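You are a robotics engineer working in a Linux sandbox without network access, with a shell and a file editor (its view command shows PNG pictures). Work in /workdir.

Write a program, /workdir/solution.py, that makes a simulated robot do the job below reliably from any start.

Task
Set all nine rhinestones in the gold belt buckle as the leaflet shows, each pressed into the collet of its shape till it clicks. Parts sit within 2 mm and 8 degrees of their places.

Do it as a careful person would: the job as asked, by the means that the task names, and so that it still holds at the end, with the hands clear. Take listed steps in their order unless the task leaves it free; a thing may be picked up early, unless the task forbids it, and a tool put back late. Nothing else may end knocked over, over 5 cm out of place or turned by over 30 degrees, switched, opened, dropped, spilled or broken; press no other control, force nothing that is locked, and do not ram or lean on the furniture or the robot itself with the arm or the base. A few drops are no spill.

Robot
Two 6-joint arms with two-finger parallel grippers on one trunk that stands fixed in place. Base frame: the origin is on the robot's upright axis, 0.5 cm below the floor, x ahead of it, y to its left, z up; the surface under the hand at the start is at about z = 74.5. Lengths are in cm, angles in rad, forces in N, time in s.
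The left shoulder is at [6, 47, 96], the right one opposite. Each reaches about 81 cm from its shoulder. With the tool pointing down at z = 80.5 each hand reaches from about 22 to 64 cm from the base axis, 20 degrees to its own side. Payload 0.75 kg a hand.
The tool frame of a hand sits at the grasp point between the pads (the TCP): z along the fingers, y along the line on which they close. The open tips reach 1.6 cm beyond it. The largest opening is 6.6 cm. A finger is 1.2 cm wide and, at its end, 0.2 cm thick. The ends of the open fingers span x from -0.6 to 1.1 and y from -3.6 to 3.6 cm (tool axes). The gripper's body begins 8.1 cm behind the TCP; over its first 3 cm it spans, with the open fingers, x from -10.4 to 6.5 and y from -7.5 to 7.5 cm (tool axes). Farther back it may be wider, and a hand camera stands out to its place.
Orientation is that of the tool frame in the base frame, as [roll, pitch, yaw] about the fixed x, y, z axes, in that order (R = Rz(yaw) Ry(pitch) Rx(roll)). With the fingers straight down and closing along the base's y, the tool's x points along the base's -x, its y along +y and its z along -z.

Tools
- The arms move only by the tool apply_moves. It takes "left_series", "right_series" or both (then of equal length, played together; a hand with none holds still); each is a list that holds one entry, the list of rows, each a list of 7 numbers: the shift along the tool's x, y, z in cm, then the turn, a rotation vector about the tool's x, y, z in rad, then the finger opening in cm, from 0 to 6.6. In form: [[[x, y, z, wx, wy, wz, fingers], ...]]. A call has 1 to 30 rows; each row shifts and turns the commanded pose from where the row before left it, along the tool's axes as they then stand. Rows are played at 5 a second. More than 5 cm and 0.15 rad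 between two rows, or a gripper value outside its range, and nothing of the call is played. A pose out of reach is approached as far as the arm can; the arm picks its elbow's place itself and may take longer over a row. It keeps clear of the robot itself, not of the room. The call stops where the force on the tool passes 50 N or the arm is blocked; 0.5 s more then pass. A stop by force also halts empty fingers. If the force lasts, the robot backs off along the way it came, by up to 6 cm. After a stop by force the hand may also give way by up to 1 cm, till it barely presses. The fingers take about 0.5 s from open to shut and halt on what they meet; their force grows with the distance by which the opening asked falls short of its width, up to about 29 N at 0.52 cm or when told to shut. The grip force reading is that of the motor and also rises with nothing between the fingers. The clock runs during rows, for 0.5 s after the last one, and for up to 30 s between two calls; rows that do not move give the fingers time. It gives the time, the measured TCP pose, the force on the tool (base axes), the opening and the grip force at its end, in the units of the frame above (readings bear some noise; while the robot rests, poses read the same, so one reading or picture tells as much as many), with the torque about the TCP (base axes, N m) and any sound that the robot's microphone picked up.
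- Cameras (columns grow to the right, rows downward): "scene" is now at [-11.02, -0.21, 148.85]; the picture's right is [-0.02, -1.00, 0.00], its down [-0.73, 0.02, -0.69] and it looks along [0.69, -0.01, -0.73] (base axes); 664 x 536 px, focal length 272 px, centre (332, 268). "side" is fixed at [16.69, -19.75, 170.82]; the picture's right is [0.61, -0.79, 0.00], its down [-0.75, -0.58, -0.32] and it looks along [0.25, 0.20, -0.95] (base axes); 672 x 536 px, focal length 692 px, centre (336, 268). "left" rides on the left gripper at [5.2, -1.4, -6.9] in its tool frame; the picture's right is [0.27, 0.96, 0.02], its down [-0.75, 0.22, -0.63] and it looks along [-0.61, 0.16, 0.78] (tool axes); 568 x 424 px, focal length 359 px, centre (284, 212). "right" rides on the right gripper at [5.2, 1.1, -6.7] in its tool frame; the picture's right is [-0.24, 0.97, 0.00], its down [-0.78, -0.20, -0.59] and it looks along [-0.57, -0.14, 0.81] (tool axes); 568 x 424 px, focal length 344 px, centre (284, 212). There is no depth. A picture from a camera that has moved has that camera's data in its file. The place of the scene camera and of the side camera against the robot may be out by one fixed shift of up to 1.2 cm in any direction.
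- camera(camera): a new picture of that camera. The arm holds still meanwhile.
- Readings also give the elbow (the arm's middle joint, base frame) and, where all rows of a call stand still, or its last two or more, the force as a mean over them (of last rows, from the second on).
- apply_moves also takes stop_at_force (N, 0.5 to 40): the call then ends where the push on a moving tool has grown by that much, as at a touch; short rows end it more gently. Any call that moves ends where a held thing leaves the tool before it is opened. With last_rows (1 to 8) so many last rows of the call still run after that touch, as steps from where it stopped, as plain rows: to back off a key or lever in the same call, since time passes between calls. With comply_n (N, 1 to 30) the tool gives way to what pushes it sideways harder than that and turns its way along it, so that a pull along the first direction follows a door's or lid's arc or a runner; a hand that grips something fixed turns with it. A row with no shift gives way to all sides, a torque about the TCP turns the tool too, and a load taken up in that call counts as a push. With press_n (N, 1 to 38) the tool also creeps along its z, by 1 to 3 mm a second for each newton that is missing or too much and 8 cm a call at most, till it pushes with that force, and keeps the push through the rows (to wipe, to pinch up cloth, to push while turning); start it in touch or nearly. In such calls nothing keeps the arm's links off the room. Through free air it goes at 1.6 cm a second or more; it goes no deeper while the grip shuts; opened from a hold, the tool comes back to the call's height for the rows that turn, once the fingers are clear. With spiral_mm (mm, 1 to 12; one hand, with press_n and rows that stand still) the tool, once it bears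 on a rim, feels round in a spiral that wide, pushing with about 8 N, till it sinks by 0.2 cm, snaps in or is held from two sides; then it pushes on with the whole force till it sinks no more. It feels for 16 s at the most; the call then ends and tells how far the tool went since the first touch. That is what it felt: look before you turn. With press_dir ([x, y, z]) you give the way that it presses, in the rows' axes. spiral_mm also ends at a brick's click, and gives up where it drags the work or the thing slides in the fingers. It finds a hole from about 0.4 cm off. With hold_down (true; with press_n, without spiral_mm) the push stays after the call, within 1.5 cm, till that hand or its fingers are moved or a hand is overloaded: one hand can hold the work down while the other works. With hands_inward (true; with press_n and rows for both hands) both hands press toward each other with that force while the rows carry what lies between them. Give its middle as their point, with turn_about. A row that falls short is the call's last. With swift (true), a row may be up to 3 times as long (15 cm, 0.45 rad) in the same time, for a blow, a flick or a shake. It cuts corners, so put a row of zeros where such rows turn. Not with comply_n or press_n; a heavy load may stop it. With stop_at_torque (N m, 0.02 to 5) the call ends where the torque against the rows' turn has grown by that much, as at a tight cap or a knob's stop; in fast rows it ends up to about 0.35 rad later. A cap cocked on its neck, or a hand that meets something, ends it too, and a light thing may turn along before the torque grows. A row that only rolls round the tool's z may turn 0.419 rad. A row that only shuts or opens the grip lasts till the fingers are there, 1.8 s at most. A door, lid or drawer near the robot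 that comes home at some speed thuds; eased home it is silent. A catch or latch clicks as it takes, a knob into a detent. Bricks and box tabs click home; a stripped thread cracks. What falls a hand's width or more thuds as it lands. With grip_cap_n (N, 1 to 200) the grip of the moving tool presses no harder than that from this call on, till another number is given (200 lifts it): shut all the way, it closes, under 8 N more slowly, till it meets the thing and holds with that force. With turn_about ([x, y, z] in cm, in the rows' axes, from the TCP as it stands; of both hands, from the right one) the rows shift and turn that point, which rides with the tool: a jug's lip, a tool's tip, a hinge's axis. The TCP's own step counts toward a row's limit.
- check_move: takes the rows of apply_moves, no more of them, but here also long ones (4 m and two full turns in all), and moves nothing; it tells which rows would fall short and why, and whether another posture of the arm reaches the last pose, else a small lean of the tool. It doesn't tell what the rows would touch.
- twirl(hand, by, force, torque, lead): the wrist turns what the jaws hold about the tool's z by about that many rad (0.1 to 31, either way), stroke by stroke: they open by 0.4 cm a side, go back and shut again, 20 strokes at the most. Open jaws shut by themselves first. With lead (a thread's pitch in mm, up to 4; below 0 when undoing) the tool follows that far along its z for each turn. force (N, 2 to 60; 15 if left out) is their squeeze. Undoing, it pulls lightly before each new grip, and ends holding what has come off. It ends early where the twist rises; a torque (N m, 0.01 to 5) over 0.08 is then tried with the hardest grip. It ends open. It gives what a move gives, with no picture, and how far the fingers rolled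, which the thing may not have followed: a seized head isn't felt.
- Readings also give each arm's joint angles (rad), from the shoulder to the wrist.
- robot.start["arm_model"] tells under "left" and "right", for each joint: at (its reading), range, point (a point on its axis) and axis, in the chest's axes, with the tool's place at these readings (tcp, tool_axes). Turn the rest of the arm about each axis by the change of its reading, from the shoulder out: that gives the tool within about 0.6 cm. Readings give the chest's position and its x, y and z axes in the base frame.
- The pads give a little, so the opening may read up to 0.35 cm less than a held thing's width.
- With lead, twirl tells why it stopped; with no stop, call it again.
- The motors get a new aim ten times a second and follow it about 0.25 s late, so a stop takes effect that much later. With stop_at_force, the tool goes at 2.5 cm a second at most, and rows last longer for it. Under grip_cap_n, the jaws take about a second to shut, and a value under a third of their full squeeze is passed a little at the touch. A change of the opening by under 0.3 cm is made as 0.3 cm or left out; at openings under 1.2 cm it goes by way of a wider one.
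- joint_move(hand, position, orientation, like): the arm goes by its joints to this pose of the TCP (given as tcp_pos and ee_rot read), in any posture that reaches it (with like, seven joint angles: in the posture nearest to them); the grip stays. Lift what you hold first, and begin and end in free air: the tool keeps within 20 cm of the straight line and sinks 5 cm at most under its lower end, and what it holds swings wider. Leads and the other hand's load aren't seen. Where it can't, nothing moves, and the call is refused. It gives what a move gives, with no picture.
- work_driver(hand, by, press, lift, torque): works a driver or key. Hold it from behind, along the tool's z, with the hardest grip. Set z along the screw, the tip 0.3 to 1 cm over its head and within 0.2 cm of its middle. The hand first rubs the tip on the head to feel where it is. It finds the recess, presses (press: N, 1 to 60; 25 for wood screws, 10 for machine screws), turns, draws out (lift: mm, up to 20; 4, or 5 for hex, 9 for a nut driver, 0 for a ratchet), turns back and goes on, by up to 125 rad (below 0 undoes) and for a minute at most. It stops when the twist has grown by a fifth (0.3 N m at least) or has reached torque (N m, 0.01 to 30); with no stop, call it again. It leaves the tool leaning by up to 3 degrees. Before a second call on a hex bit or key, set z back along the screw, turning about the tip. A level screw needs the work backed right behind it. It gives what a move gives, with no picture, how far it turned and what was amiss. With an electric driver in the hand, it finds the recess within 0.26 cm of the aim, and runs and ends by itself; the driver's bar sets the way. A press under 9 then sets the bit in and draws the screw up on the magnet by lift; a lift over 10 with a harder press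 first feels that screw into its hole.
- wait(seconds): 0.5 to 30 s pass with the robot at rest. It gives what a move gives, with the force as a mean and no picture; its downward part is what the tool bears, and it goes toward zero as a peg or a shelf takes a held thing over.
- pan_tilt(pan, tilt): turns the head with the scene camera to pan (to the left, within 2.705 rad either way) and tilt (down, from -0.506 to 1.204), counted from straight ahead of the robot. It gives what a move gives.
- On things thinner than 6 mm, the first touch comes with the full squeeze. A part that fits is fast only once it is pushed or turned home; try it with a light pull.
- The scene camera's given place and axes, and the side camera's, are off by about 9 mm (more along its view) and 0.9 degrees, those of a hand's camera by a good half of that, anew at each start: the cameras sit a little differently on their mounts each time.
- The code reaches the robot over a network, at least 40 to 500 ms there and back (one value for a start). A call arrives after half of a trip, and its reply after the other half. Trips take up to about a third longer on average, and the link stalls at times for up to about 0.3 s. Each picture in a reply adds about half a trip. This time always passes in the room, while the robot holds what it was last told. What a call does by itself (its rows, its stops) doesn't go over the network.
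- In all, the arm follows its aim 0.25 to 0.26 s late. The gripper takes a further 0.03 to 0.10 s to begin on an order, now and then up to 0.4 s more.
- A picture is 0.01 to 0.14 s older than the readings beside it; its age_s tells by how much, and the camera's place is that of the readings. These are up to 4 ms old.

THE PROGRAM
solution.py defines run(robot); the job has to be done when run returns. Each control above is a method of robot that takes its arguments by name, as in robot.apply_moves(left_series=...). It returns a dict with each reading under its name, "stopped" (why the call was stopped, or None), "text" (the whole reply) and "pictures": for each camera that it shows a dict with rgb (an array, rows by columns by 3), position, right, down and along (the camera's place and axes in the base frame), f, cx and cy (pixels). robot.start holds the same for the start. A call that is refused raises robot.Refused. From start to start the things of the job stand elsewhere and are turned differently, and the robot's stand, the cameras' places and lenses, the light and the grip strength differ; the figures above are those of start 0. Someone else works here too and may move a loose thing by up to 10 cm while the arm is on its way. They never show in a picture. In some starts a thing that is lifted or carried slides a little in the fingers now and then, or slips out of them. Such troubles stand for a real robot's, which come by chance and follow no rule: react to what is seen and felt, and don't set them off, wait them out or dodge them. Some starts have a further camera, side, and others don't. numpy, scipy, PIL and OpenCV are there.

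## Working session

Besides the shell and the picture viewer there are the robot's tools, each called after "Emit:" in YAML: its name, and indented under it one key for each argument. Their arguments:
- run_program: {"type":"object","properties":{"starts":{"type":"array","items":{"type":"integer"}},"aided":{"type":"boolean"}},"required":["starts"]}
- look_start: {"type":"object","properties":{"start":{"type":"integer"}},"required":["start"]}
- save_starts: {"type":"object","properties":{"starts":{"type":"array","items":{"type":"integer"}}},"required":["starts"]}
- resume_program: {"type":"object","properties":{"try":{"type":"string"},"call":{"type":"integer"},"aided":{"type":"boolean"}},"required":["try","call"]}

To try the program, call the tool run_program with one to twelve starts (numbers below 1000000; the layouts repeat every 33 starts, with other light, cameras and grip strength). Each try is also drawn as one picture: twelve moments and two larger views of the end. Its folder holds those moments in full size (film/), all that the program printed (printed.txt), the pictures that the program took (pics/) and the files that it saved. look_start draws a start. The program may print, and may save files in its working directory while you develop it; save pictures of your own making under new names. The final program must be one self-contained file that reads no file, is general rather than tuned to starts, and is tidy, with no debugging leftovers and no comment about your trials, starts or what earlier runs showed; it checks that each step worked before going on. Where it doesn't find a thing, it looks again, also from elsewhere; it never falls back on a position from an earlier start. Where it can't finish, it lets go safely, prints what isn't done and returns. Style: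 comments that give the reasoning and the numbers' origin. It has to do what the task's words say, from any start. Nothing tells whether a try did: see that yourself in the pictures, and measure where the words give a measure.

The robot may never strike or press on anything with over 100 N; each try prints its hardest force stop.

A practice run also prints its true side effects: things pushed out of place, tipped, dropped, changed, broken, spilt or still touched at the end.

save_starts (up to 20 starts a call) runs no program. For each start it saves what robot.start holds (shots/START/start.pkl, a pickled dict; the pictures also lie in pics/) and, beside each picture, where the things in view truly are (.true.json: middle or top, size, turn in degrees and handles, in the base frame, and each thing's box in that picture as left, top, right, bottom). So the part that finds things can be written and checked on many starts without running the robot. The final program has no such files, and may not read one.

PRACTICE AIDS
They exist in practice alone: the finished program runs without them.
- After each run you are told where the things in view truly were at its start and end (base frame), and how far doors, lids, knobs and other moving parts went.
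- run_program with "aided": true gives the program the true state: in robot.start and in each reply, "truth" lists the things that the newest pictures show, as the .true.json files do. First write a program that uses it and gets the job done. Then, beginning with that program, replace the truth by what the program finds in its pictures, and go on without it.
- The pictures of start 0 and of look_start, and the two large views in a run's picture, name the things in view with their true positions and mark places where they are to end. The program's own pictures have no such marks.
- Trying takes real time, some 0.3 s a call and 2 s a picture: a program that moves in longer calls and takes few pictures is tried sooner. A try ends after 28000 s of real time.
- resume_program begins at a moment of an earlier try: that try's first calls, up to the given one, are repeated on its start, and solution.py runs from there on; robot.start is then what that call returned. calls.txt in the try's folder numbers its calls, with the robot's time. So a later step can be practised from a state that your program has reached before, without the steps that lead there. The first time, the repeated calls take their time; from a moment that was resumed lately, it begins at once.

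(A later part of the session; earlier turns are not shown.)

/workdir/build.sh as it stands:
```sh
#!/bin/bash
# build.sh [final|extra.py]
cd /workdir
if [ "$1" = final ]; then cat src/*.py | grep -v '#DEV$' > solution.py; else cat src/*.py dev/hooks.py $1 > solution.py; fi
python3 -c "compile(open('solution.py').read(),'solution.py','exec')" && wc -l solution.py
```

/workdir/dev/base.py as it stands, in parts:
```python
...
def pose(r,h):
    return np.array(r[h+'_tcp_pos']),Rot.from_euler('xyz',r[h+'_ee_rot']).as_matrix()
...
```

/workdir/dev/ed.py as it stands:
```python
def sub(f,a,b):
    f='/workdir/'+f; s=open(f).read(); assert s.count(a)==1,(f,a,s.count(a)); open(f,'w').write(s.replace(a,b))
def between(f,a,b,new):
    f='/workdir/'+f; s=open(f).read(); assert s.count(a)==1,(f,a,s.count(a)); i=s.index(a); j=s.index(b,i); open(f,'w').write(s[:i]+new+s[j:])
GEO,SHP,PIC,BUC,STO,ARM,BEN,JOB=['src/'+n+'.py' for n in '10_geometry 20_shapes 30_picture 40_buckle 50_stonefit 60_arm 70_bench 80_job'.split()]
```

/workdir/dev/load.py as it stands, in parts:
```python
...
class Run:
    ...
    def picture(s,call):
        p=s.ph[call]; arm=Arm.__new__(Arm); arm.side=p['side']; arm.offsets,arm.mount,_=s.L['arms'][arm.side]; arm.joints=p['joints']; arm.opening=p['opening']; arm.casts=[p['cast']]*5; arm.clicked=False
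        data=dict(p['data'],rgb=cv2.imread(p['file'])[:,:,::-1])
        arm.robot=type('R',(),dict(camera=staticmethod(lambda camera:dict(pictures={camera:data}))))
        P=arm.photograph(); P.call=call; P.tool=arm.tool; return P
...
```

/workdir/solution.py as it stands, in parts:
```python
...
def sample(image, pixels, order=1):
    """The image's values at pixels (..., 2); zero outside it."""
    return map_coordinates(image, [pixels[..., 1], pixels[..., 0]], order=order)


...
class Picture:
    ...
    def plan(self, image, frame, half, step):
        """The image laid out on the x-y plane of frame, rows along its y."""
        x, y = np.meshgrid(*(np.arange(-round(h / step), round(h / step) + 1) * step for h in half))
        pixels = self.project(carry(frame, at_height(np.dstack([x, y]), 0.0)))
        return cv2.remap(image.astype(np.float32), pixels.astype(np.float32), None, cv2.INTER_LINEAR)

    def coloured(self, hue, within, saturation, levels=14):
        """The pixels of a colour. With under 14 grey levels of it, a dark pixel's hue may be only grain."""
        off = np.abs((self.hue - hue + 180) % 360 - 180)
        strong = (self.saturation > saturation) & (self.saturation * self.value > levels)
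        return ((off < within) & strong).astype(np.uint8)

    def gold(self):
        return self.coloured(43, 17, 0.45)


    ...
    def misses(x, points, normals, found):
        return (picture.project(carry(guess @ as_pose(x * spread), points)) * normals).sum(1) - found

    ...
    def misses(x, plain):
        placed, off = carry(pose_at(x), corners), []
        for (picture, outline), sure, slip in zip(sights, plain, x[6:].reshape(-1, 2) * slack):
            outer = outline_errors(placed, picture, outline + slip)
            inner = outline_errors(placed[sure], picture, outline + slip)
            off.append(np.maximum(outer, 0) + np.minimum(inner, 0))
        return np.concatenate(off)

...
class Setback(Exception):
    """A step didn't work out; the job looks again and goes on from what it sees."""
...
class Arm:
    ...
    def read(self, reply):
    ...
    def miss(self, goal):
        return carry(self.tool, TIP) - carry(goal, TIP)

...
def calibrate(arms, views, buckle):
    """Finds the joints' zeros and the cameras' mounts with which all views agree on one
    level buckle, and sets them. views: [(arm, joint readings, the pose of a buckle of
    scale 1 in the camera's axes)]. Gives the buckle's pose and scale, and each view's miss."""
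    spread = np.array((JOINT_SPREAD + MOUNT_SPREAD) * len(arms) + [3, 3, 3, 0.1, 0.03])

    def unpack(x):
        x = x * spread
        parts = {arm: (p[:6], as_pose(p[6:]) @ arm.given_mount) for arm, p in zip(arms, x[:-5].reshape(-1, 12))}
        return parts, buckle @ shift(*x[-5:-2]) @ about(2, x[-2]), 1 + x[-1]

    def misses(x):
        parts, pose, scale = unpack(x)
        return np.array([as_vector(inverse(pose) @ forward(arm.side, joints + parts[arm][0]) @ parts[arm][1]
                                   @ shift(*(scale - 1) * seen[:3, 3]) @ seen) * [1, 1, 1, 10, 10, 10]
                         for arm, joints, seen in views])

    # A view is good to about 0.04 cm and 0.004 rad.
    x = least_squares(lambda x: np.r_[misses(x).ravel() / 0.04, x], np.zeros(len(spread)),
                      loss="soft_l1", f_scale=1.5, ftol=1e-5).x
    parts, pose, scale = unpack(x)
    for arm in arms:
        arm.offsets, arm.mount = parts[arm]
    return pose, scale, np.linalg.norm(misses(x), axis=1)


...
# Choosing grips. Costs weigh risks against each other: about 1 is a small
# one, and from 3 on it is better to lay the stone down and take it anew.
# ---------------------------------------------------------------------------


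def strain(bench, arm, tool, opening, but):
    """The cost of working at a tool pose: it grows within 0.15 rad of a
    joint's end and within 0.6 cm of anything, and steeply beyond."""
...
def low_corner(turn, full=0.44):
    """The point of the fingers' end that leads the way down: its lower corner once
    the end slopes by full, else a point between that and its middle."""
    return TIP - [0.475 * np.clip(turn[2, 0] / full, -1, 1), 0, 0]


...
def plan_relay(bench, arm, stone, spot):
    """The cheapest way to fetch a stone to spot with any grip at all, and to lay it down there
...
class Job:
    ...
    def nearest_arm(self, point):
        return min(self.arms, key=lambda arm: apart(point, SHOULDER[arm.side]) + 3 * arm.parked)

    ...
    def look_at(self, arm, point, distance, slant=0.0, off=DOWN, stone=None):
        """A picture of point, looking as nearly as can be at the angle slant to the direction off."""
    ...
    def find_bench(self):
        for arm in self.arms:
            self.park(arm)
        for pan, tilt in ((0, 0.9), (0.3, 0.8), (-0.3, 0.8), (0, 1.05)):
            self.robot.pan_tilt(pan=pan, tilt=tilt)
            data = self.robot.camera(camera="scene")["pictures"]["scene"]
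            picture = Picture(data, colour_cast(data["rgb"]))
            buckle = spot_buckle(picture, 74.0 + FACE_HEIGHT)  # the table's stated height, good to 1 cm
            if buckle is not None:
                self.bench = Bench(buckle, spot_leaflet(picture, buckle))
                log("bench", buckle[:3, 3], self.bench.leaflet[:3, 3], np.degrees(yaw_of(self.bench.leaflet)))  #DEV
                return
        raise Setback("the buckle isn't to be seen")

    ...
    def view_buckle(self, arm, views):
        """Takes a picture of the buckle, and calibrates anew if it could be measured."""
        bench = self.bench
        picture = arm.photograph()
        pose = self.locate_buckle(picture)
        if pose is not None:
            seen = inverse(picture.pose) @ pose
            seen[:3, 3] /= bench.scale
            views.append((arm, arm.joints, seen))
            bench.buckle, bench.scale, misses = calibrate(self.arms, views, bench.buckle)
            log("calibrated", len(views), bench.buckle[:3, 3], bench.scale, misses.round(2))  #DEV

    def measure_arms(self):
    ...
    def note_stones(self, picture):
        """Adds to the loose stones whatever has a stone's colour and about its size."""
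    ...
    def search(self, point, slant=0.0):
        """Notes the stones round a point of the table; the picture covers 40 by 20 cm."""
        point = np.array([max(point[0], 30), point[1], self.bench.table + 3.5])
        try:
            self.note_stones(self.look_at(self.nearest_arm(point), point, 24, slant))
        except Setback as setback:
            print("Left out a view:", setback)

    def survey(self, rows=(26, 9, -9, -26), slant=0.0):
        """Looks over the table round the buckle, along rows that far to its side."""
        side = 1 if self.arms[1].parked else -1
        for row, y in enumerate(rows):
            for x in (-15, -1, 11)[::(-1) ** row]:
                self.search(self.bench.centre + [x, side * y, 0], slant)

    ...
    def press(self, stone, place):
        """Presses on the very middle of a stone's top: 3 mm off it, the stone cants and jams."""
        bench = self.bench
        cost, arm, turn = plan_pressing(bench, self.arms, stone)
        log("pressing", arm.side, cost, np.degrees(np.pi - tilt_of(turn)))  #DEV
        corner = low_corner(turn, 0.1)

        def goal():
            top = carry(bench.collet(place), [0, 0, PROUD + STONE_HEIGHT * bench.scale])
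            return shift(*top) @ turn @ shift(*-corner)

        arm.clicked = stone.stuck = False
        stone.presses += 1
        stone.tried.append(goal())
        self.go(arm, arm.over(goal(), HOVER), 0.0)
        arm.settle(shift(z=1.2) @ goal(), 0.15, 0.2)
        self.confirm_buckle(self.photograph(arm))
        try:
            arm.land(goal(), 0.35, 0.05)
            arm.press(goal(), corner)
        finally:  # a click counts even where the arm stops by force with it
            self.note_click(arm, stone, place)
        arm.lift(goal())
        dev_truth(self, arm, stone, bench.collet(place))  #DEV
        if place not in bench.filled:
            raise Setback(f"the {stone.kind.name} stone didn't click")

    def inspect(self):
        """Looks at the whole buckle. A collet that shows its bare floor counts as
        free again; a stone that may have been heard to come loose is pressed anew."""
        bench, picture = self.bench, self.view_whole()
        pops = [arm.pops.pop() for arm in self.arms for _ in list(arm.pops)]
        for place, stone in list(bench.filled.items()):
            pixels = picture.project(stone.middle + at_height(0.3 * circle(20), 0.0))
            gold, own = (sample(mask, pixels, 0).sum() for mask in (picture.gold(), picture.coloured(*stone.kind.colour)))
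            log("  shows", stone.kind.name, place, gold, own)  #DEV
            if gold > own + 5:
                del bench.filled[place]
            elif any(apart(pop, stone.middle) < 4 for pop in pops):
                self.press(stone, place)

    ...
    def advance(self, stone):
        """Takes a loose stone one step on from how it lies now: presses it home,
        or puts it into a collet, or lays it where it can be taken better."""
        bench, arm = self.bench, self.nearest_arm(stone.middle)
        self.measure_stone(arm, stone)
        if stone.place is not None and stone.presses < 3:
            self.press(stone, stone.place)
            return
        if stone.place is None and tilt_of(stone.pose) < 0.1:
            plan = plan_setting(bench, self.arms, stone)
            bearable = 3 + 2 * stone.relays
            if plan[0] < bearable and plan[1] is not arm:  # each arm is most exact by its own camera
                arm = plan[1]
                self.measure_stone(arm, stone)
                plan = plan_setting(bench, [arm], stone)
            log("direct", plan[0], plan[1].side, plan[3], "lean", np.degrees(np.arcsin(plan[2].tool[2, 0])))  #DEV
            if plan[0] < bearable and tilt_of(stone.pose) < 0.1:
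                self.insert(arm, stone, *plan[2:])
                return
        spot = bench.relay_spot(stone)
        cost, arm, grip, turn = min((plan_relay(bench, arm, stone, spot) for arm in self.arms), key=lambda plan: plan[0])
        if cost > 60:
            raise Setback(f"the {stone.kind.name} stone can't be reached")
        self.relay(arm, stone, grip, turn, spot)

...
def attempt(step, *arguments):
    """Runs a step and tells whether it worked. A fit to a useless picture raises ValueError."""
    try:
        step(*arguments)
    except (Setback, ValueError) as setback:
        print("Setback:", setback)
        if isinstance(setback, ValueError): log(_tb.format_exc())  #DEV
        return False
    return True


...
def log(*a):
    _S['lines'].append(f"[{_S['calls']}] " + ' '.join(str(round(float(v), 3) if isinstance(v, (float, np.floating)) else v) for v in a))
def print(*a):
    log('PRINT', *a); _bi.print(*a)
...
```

Emit:
run_program:
  starts: [37,2,7,13]
  aided: true

```text
start 37: the program ran to its end; ended at 1655 s after 804 calls; force stops 0; side effects: none; picture: runs/024_start37/film.png
truly, at the start (base frame, cm): oblong red rhinestone middle [36.8, 22.7, 74.5], turned -144.0 degrees; square green rhinestone middle [47.3, -17.2, 75.5], turned -1.0 degrees; square green rhinestone middle [40.3, 9.4, 74.5], turned -8.0 degrees; pointed purple rhinestone middle [54.1, -3.6, 74.5], turned -66.0 degrees; pointed purple rhinestone middle [32.3, 14.4, 74.5], turned 105.0 degrees; round pink rhinestone middle [59.2, 5.1, 74.5], turned 35.0 degrees; round pink rhinestone middle [46.1, 23.7, 75.5], turned -130.0 degrees; round pink rhinestone middle [55.9, 27.7, 75.5], turned 81.0 degrees; round pink rhinestone middle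 [54.9, -23.7, 74.5], turned -127.0 degrees; stone board middle [49.6, 25.6, 74.4], turned -78.0 degrees; stone board middle [47.6, -13.3, 74.4], turned -98.0 degrees; gold belt buckle middle [49.7, 7.3, 76.6], turned -89.0 degrees; red barrel bead middle [43.9, -26.4, 76.0], turned -42.0 degrees; gold spacer bead middle [40.6, -30.1, 75.4], turned -42.0 degrees; faceted blue bead middle [47.7, -29.9, 75.7], turned -42.0 degrees; faceted pink bead middle [37.2, -33.8, 75.7], turned -42.0 degrees
truly, at the end (base frame, cm): oblong red rhinestone middle [49.8, 7.3, 77.2], turned 91.0 degrees; square green rhinestone middle [49.8, 3.8, 77.2], turned 91.0 degrees; square green rhinestone middle [49.7, 10.8, 77.2], turned -180.0 degrees; pointed purple rhinestone middle [49.7, 13.8, 77.2], turned -89.0 degrees; pointed purple rhinestone middle [49.9, 0.8, 77.2], turned -89.0 degrees; round pink rhinestone middle [46.6, 9.2, 77.2], turned 61.0 degrees; round pink rhinestone middle [46.6, 5.3, 77.2], turned -150.0 degrees; round pink rhinestone middle [53.0, 9.3, 77.2], turned -178.0 degrees; round pink rhinestone middle [53.0, 5.4, 77.2], turned -29.0 degrees; faceted pink bead middle [37.2, -33.8, 75.7], turned -42.0 degrees; round cream bead middle [41.0, -37.3, 75.6], turned -42.0 degrees; gold spacer bead middle [40.6, -30.1, 75.4], turned -42.0 degrees; bare gold stem middle [48.8, -50.7, 83.4], turned -89.0 degrees; gold spacer bead middle [44.4, -33.6, 75.4], turned -42.0 degrees; bead board middle [42.5, -31.8, 74.4], turned -42.0 degrees; red barrel bead middle [43.9, -26.4, 76.0], turned -42.0 degrees
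TEST seated
Setback: the oblong red stone sticks in its collet
  stopped True pops 0
TEST seated
Setback: the square green stone sticks in its collet
  stopped True pops 0
TEST jam [0.42 0.04 0.  ]
Setback: the square green stone didn't click
TEST seated
Setback: the pointed purple stone sticks in its collet
  stopped True pops 0
Setback: the pointed purple stone isn't where it was
TEST seated
Setback: the pointed purple stone sticks in its collet
  stopped True pops 0
TEST retake
TEST seated
Setback: the round pink stone sticks in its collet
  stopped True pops 0
TEST seated
Setback: the round pink stone sticks in its collet
  stopped True pops 0
TEST jam [-0.2  -0.37  0.  ]
Setback: the round pink stone didn't click

start 2: the program ran to its end; ended at 1564 s after 729 calls; force stops 0; side effects: none; picture: runs/024_start2/film.png
truly, at the start (base frame, cm): oblong red rhinestone middle [33.7, 21.4, 74.9], turned 145.0 degrees; square green rhinestone middle [34.8, 7.7, 73.9], turned -116.0 degrees; square green rhinestone middle [50.9, -15.7, 73.9], turned -164.0 degrees; pointed purple rhinestone middle [33.6, -2.9, 73.9], turned 86.0 degrees; pointed purple rhinestone middle [29.6, 12.1, 73.9], turned 128.0 degrees; round pink rhinestone middle [27.3, 2.2, 73.9], turned 28.0 degrees; round pink rhinestone middle [53.1, -3.2, 73.9], turned -72.0 degrees; round pink rhinestone middle [38.1, -21.5, 74.9], turned 85.0 degrees; round pink rhinestone middle [24.1, -3.3, 73.9], turned -168.0 degrees; gold belt buckle middle [43.3, 0.2, 76.1], turned -102.0 degrees; stone board middle [30.4, -20.3, 73.8], turned -127.0 degrees; stone board middle [40.3, 17.3, 73.8], turned -108.0 degrees; red barrel bead middle [41.1, -33.4, 75.2], turned -72.0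 degrees; leaflet middle [67.1, -11.0, 86.5], turned -100.0 degrees; gold spacer bead middle [36.5, -34.8, 74.7], turned -72.0 degrees; faceted pink bead middle [31.9, -36.3, 75.0], turned -72.0 degrees
truly, at the end (base frame, cm): oblong red rhinestone middle [43.2, 0.2, 76.6], turned 77.0 degrees; square green rhinestone middle [44.0, 3.8, 76.6], turned 77.0 degrees; square green rhinestone middle [42.4, -3.3, 76.6], turned 167.0 degrees; pointed purple rhinestone middle [44.7, 6.8, 76.6], turned -103.0 degrees; pointed purple rhinestone middle [41.7, -6.3, 76.6], turned -103.0 degrees; round pink rhinestone middle [40.4, 3.0, 76.6], turned -43.0 degrees; round pink rhinestone middle [39.5, -1.0, 76.6], turned -133.0 degrees; round pink rhinestone middle [46.0, -2.5, 76.6], turned 108.0 degrees; round pink rhinestone middle [46.9, 1.5, 76.6], turned 167.0 degrees; round cream bead middle [33.5, -41.1, 74.9], turned -72.0 degrees; bare gold stem middle [29.1, -56.1, 82.8], turned -102.0 degrees; faceted pink bead middle [31.9, -36.3, 75.0], turned -72.0 degrees; gold spacer bead middle [38.1, -39.6, 74.7], turned -72.0 degrees; gold spacer bead middle [36.5, -34.8, 74.7], turned -72.0 degrees; bead board middle [37.3, -37.2, 73.8], turned -72.0 degrees; faceted blue bead middle [42.7, -38.1, 75.0], turned -72.0 degrees
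TEST seated
Setback: the oblong red stone sticks in its collet
  stopped True pops 0
TEST retake
TEST seated
Setback: the square green stone sticks in its collet
  stopped True pops 0
TEST seated
Setback: the pointed purple stone sticks in its collet
  stopped True pops 0
TEST jam [-0.14  0.4   0.  ]
Setback: the round pink stone doesn't show from the side
TEST seated
Setback: the round pink stone sticks in its collet
  stopped True pops 0
Setback: the round pink stone isn't where it was
TEST seated
Setback: the round pink stone sticks in its collet
  stopped True pops 0
TEST retake
TEST seated
Setback: the round pink stone sticks in its collet
  stopped True pops 0

start 7: the program ran to its end; ended at 1836 s after 754 calls; force stops 0; side effects: none; picture: runs/024_start7/film.png
truly, at the start (base frame, cm): oblong red rhinestone middle [47.2, 38.5, 74.4], turned -120.0 degrees; square green rhinestone middle [35.7, 0.1, 74.4], turned 59.0 degrees; square green rhinestone middle [47.3, -7.3, 75.3], turned -62.0 degrees; pointed purple rhinestone middle [52.8, -15.6, 74.4], turned -20.0 degrees; pointed purple rhinestone middle [40.8, -6.7, 75.3], turned -85.0 degrees; round pink rhinestone middle [27.2, 13.9, 74.4], turned 25.0 degrees; round pink rhinestone middle [44.4, 27.4, 74.4], turned 3.0 degrees; round pink rhinestone middle [30.0, 23.2, 75.3], turned -159.0 degrees; round pink rhinestone middle [33.5, -17.8, 74.4], turned 114.0 degrees; stone board middle [46.7, -8.0, 74.2], turned 100.0 degrees; gold belt buckle middle [43.7, 11.4, 76.5], turned -79.0 degrees; red barrel bead middle [44.8, -27.4, 75.8], turned -51.0 degrees; stone board middle [33.5, 27.4, 74.2], turned 106.0 degrees; gold spacer bead middle [40.9, -30.5, 75.2],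 turned -51.0 degrees; faceted pink bead middle [37.1, -33.7, 75.6], turned -51.0 degrees; faceted blue bead middle [48.1, -31.4, 75.6], turned -51.0 degrees
truly, at the end (base frame, cm): oblong red rhinestone middle [43.6, 11.4, 77.0], turned -79.0 degrees; square green rhinestone middle [43.0, 14.9, 77.0], turned -79.0 degrees; square green rhinestone middle [44.3, 7.9, 77.0], turned 11.0 degrees; pointed purple rhinestone middle [42.4, 17.9, 77.0], turned -79.0 degrees; pointed purple rhinestone middle [44.9, 4.9, 77.0], turned -79.0 degrees; round pink rhinestone middle [40.8, 8.8, 77.0], turned -22.0 degrees; round pink rhinestone middle [40.1, 12.8, 77.0], turned 131.0 degrees; round pink rhinestone middle [46.5, 14.0, 77.0], turned -49.0 degrees; round pink rhinestone middle [47.2, 10.0, 77.0], turned -110.0 degrees; faceted pink bead middle [37.1, -33.7, 75.6], turned -51.0 degrees; round cream bead middle [40.3, -37.7, 75.4], turned -51.0 degrees; gold spacer bead middle [40.9, -30.5, 75.2], turned -51.0 degrees; gold spacer bead middle [44.2, -34.5, 75.2], turned -51.0 degrees; stone board middle [33.5, 27.4, 74.2], turned 106.0 degrees; bead board middle [42.6, -32.5, 74.3], turned -51.0 degrees; bare gold stem middle [52.6, -45.9, 82.2], turned -79.0 degrees
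TEST seated
Setback: the oblong red stone sticks in its collet
  stopped True pops 0
TEST retake
TEST seated
Setback: the square green stone sticks in its collet
  stopped True pops 0
TEST seated
Setback: the pointed purple stone sticks in its collet
  stopped True pops 0
TEST jam [-0.4   0.11  0.  ]
Setback: the pointed purple stone didn't click
TEST seated
Setback: the round pink stone sticks in its collet
  stopped True pops 0
Setback: the round pink stone isn't where it was
TEST seated
Setback: the round pink stone sticks in its collet
  stopped True pops 0
TEST retake
TEST seated
Setback: the round pink stone sticks in its collet
  stopped True pops 0

start 13: the program ran to its end; ended at 1592 s after 778 calls; force stops 1, the hardest at 51 N; side effects: none; picture: runs/024_start13/film.png
truly, at the start (base frame, cm): oblong red rhinestone middle [50.8, 24.0, 73.8], turned -69.0 degrees; square green rhinestone middle [43.5, 15.1, 73.8], turned 130.0 degrees; square green rhinestone middle [24.2, 2.1, 73.8], turned -171.0 degrees; pointed purple rhinestone middle [67.2, -18.7, 73.8], turned 148.0 degrees; pointed purple rhinestone middle [30.0, 5.4, 73.8], turned 70.0 degrees; round pink rhinestone middle [39.6, 22.8, 74.8], turned 48.0 degrees; round pink rhinestone middle [43.9, -12.1, 74.8], turned -152.0 degrees; round pink rhinestone middle [34.2, 9.0, 73.8], turned 54.0 degrees; round pink rhinestone middle [25.4, -4.0, 73.8], turned -180.0 degrees; stone board middle [36.9, 22.1, 73.7], turned -69.0 degrees; gold belt buckle middle [44.9, 4.0, 75.9], turned -75.0 degrees; stone board middle [47.5, -16.6, 73.7], turned -89.0 degrees; leaflet middle [69.5, 12.5, 86.3], turned -71.0 degrees
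truly, at the end (base frame, cm): oblong red rhinestone middle [45.0, 4.0, 76.5], turned -75.0 degrees; square green rhinestone middle [44.0, 7.5, 76.5], turned 16.0 degrees; square green rhinestone middle [45.9, 0.5, 76.5], turned 15.0 degrees; pointed purple rhinestone middle [46.7, -2.5, 76.5], turned 104.0 degrees; pointed purple rhinestone middle [43.2, 10.5, 76.5], turned -75.0 degrees; round pink rhinestone middle [47.6, 6.8, 76.5], turned -166.0 degrees; round pink rhinestone middle [42.3, 1.2, 76.5], turned -105.0 degrees; round pink rhinestone middle [41.3, 5.1, 76.5], turned 14.0 degrees; round pink rhinestone middle [48.7, 2.9, 76.5], turned -103.0 degrees; stone board middle [36.9, 22.1, 73.7], turned -69.0 degrees; faceted pink bead middle [52.7, -37.9, 74.9], turned -24.0 degrees; gold spacer bead middle [54.6, -33.5, 74.5], turned -24.0 degrees; round cream bead middle [57.2, -39.9, 74.8], turned -24.0 degrees; bare gold stem middle [58.0, -52.6, 81.8], turned -75.0 degrees; bead board middle [56.9, -34.5, 73.6], turned -24.0 degrees; red barrel bead middle [56.5, -29.2, 75.1], turned -24.0 degrees
Left out a view: there is no view of the place
Setback: the oblong red stone isn't where it was
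TEST seated
Setback: the oblong red stone sticks in its collet
  stopped True pops 0
TEST seated
Setback: the square green stone sticks in its collet
  stopped True pops 0
TEST jam [-0.4  -0.14  0.  ]
Setback: the left arm stopped: stopped in row 3 (left hand): the force on the tool passed its limit at 51 N (the readings are from after the stop); the commanded pose is now the measured one
TEST seated
Setback: the pointed purple stone sticks in its collet
  stopped True pops 0
TEST seated
Setback: the pointed purple stone sticks in its collet
  stopped True pops 0
TEST retake
TEST seated
Setback: the round pink stone sticks in its collet
  stopped True pops 0
TEST seated
Setback: the round pink stone sticks in its collet
  stopped True pops 0
TEST jam [-0.38 -0.18  0.  ]
Setback: the round pink stone didn't click
```

```bash
cd /workdir && ./build.sh final && awk 'length>120{print FILENAME":"FNR": "length}' solution.py; grep -nE "log\(|dev_|_S\b|truth|#DEV" solution.py; python3 -m pyflakes solution.py 2>&1 | head -3; python3 - <<'E'
import ast,re,collections
src=open('solution.py').read(); t=ast.parse(src)
loads=collections.Counter(); defs=set()
for n in ast.walk(t):
    if isinstance(n,ast.Name): (loads.update([n.id]) if isinstance(n.ctx,ast.Load) else defs.add(n.id))
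    elif isinstance(n,ast.Attribute): (loads.update([n.attr]) if isinstance(n.ctx,ast.Load) else defs.add(n.attr))
    elif isinstance(n,(ast.FunctionDef,ast.ClassDef)): defs.add(n.name)
    elif isinstance(n,ast.arg): defs.add(n.arg)
    elif isinstance(n,ast.alias): defs.add(n.asname or n.name)
print('unused',sorted(d for d in defs if not loads[d]))
for f in ast.walk(t):
    if isinstance(f,ast.FunctionDef):
        st={n.id for n in ast.walk(f) if isinstance(n,ast.Name) and isinstance(n.ctx,ast.Store)}|{a.arg for a in f.args.args}
        ld={n.id for n in ast.walk(f) if isinstance(n,ast.Name) and isinstance(n.ctx,ast.Load)}
        if st-ld-{'_','self'}: print(f.name,st-ld)
E
grep -niE "start|trial|tried|run" solution.py | grep -E '#|"""' | cut -c1-160; python3 -c "
import cv2; print(cv2.imread('dev/leaf.png').shape)"
```

```text
1685 solution.py
solution.py:1599: 122
solution.py:1626: 121
338:        score = 0.3 + (inside - around) / (inside + around + 1) - 2 * np.abs(np.log(size / BUCKLE)).max()
354:    light = np.log(picture.rgb[..., :2].mean(2) + 20)
python3.13: No module named pyflakes
unused ['_', '__init__']
view_buckle {'misses'}
press {'cost'}
94:# The arm's links, as robot.start["arm_model"] gives them. The six joints are
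128:# The buckle's x runs along it; its origin is the middle of its face.
479:    A larger one may be a stone run together with reddish wood; it is parted by stricter bounds on the colour."""
727:        rows = [[0, 0, 0, 0, 0, 0, round(float(opening), 2)]] * 4  # the fingers may start 0.5 s late
886:        self.tried = []  # the tool poses from which it was viewed, gripped or pressed there
894:        """A cost on poses within about 2 cm and 0.4 rad of tried ones, so that tries differ."""
1671:    """Runs a step and tells whether it worked. A fit to a useless picture raises ValueError."""
(1200, 1900, 3)
```

View /workdir/dev/leaf.png

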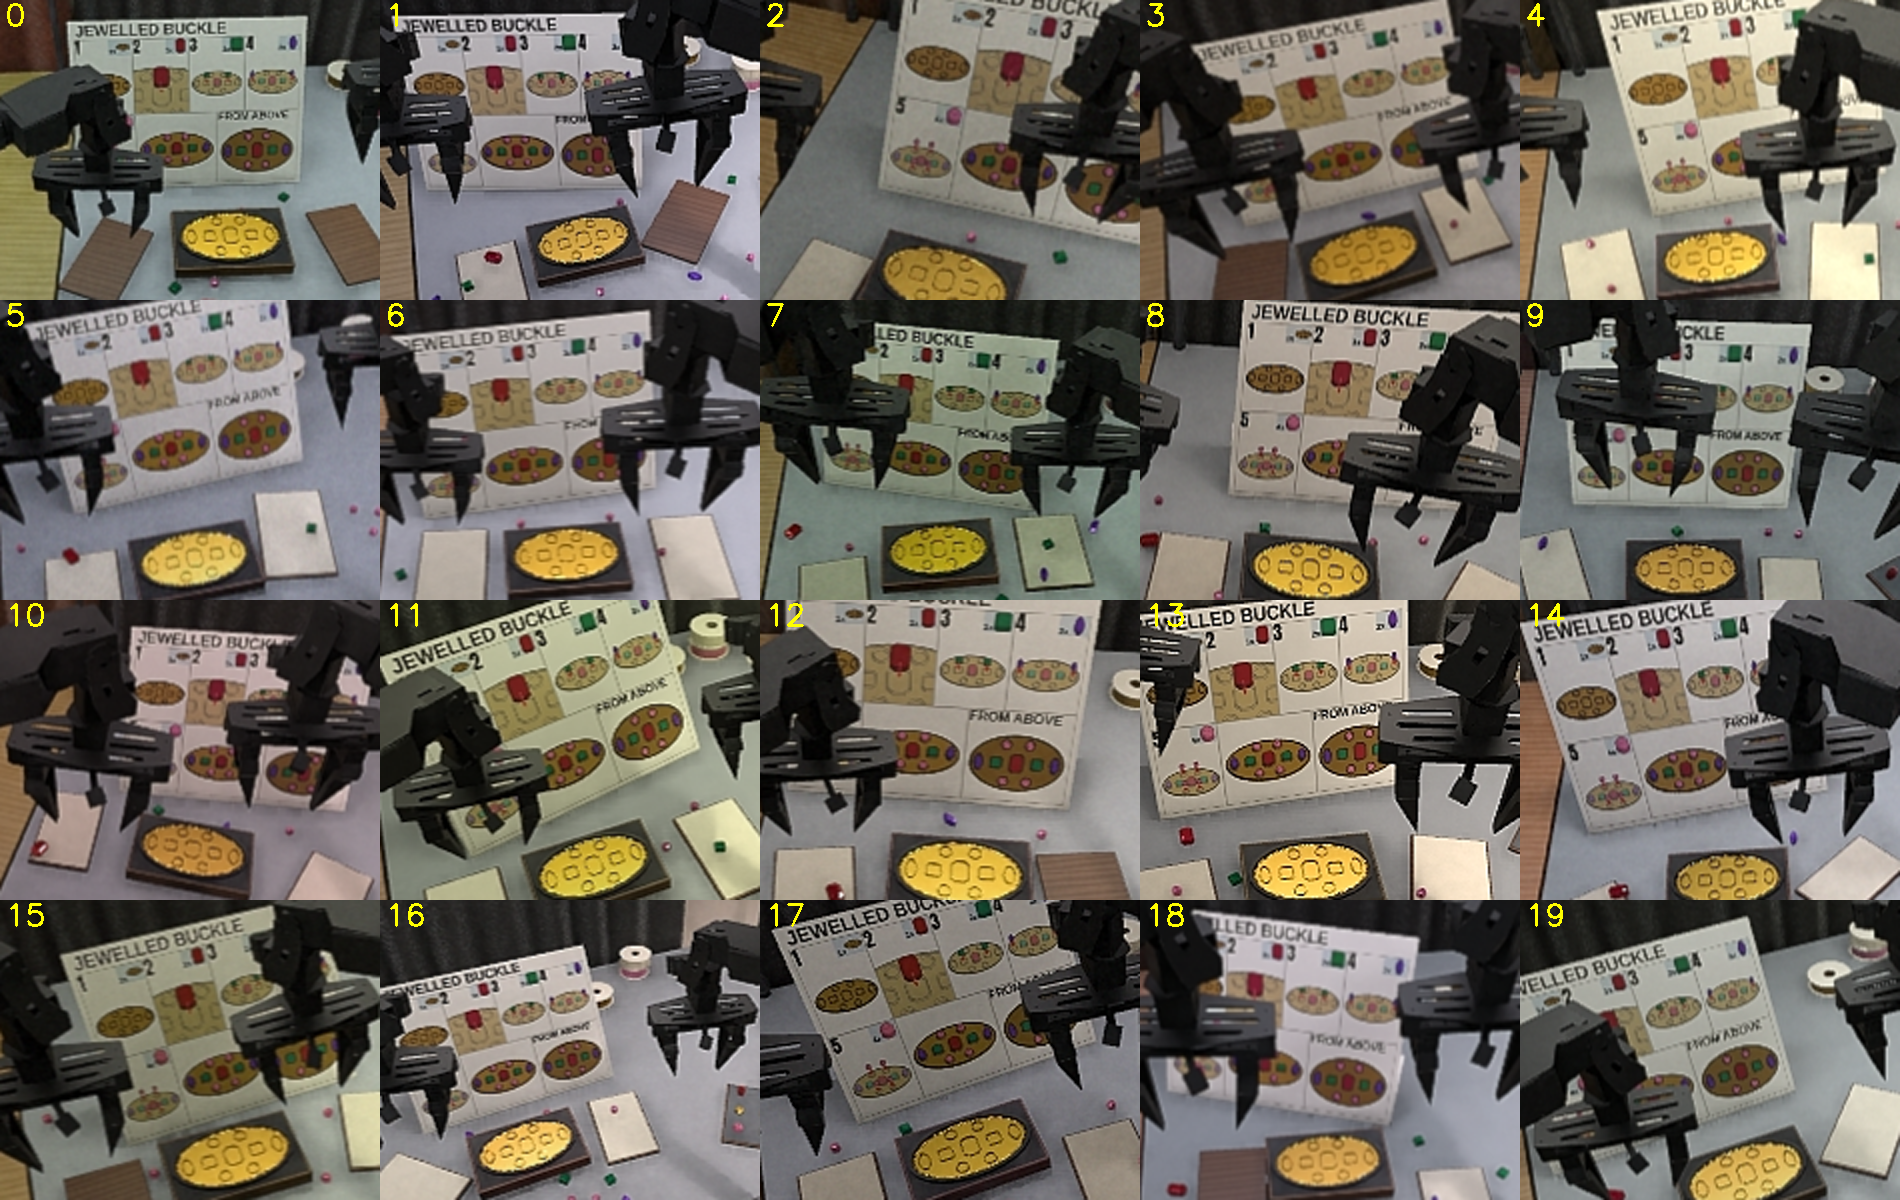

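```bash
cd /workdir && python3 - <<'E'
exec(open('dev/ed.py').read())
sub(ARM,'''Gives the buckle's pose and scale, and each view's miss."""''','''Gives the buckle's pose and scale."""''')
sub(ARM,'''    return pose, scale, np.linalg.norm(misses(x), axis=1)''','''    log("calibrated", len(views), pose[:3, 3], scale, np.linalg.norm(misses(x), axis=1).round(2))  #DEV
    return pose, scale''')
sub(JOB,'''            bench.buckle, bench.scale, misses = calibrate(self.arms, views, bench.buckle)
            log("calibrated", len(views), bench.buckle[:3, 3], bench.scale, misses.round(2))  #DEV
''','''            bench.buckle, bench.scale = calibrate(self.arms, views, bench.buckle)
''')
sub(JOB,'''        corner = low_corner(turn, 0.1)
''','''        if cost > HOPELESS:
            raise Setback(f"the {stone.kind.name} stone can't be pressed")
        corner = low_corner(turn, 0.1)
''')
sub(JOB,'''        cost, arm, grip, turn = min((plan_relay(bench, arm, stone, spot) for arm in self.arms), key=lambda plan: plan[0])
        if cost > 60:''','''        plans = [plan_relay(bench, arm, stone, spot) for arm in self.arms]
        cost, arm, grip, turn = min(plans, key=lambda plan: plan[0])
        if cost > HOPELESS:''')
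sub(BEN,'''take it anew.
# ---------------------------------------------------------------------------

''','''take it anew.
# ---------------------------------------------------------------------------

HOPELESS = 60  # out of reach, or half a centimetre inside something

''')
sub(JOB,'''            gold, own = (sample(mask, pixels, 0).sum() for mask in (picture.gold(), picture.coloured(*stone.kind.colour)))
''','''            gold = sample(picture.gold(), pixels, 0).sum()
            own = sample(picture.coloured(*stone.kind.colour), pixels, 0).sum()
''')
sub(JOB,'''# the table's stated height, good to 1 cm''','''# a rough table height; the hands measure it later''')
sub(JOB,'''        try:
            self.note_stones(self.look_at(self.nearest_arm(point), point, 24, slant))
        except Setback as setback:
            print("Left out a view:", setback)
''','''        self.note_stones(self.look_at(self.nearest_arm(point), point, 24, slant))
''')
sub(JOB,'''                self.search(self.bench.centre + [x, side * y, 0], slant)''','''                attempt(self.search, self.bench.centre + [x, side * y, 0], slant)''')
sub(JOB,'''A fit to a useless picture raises ValueError."""''','''A fit to a useless picture fails inside numpy or OpenCV."""''')
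sub(JOB,'except (Setback, ValueError) as setback','except (Setback, ValueError, cv2.error) as setback')
E
./build.sh final && awk 'length>120{print FILENAME":"FNR": "length}' solution.py; cp solution.py dev/final_a.py
```

```text
1688 solution.py
```

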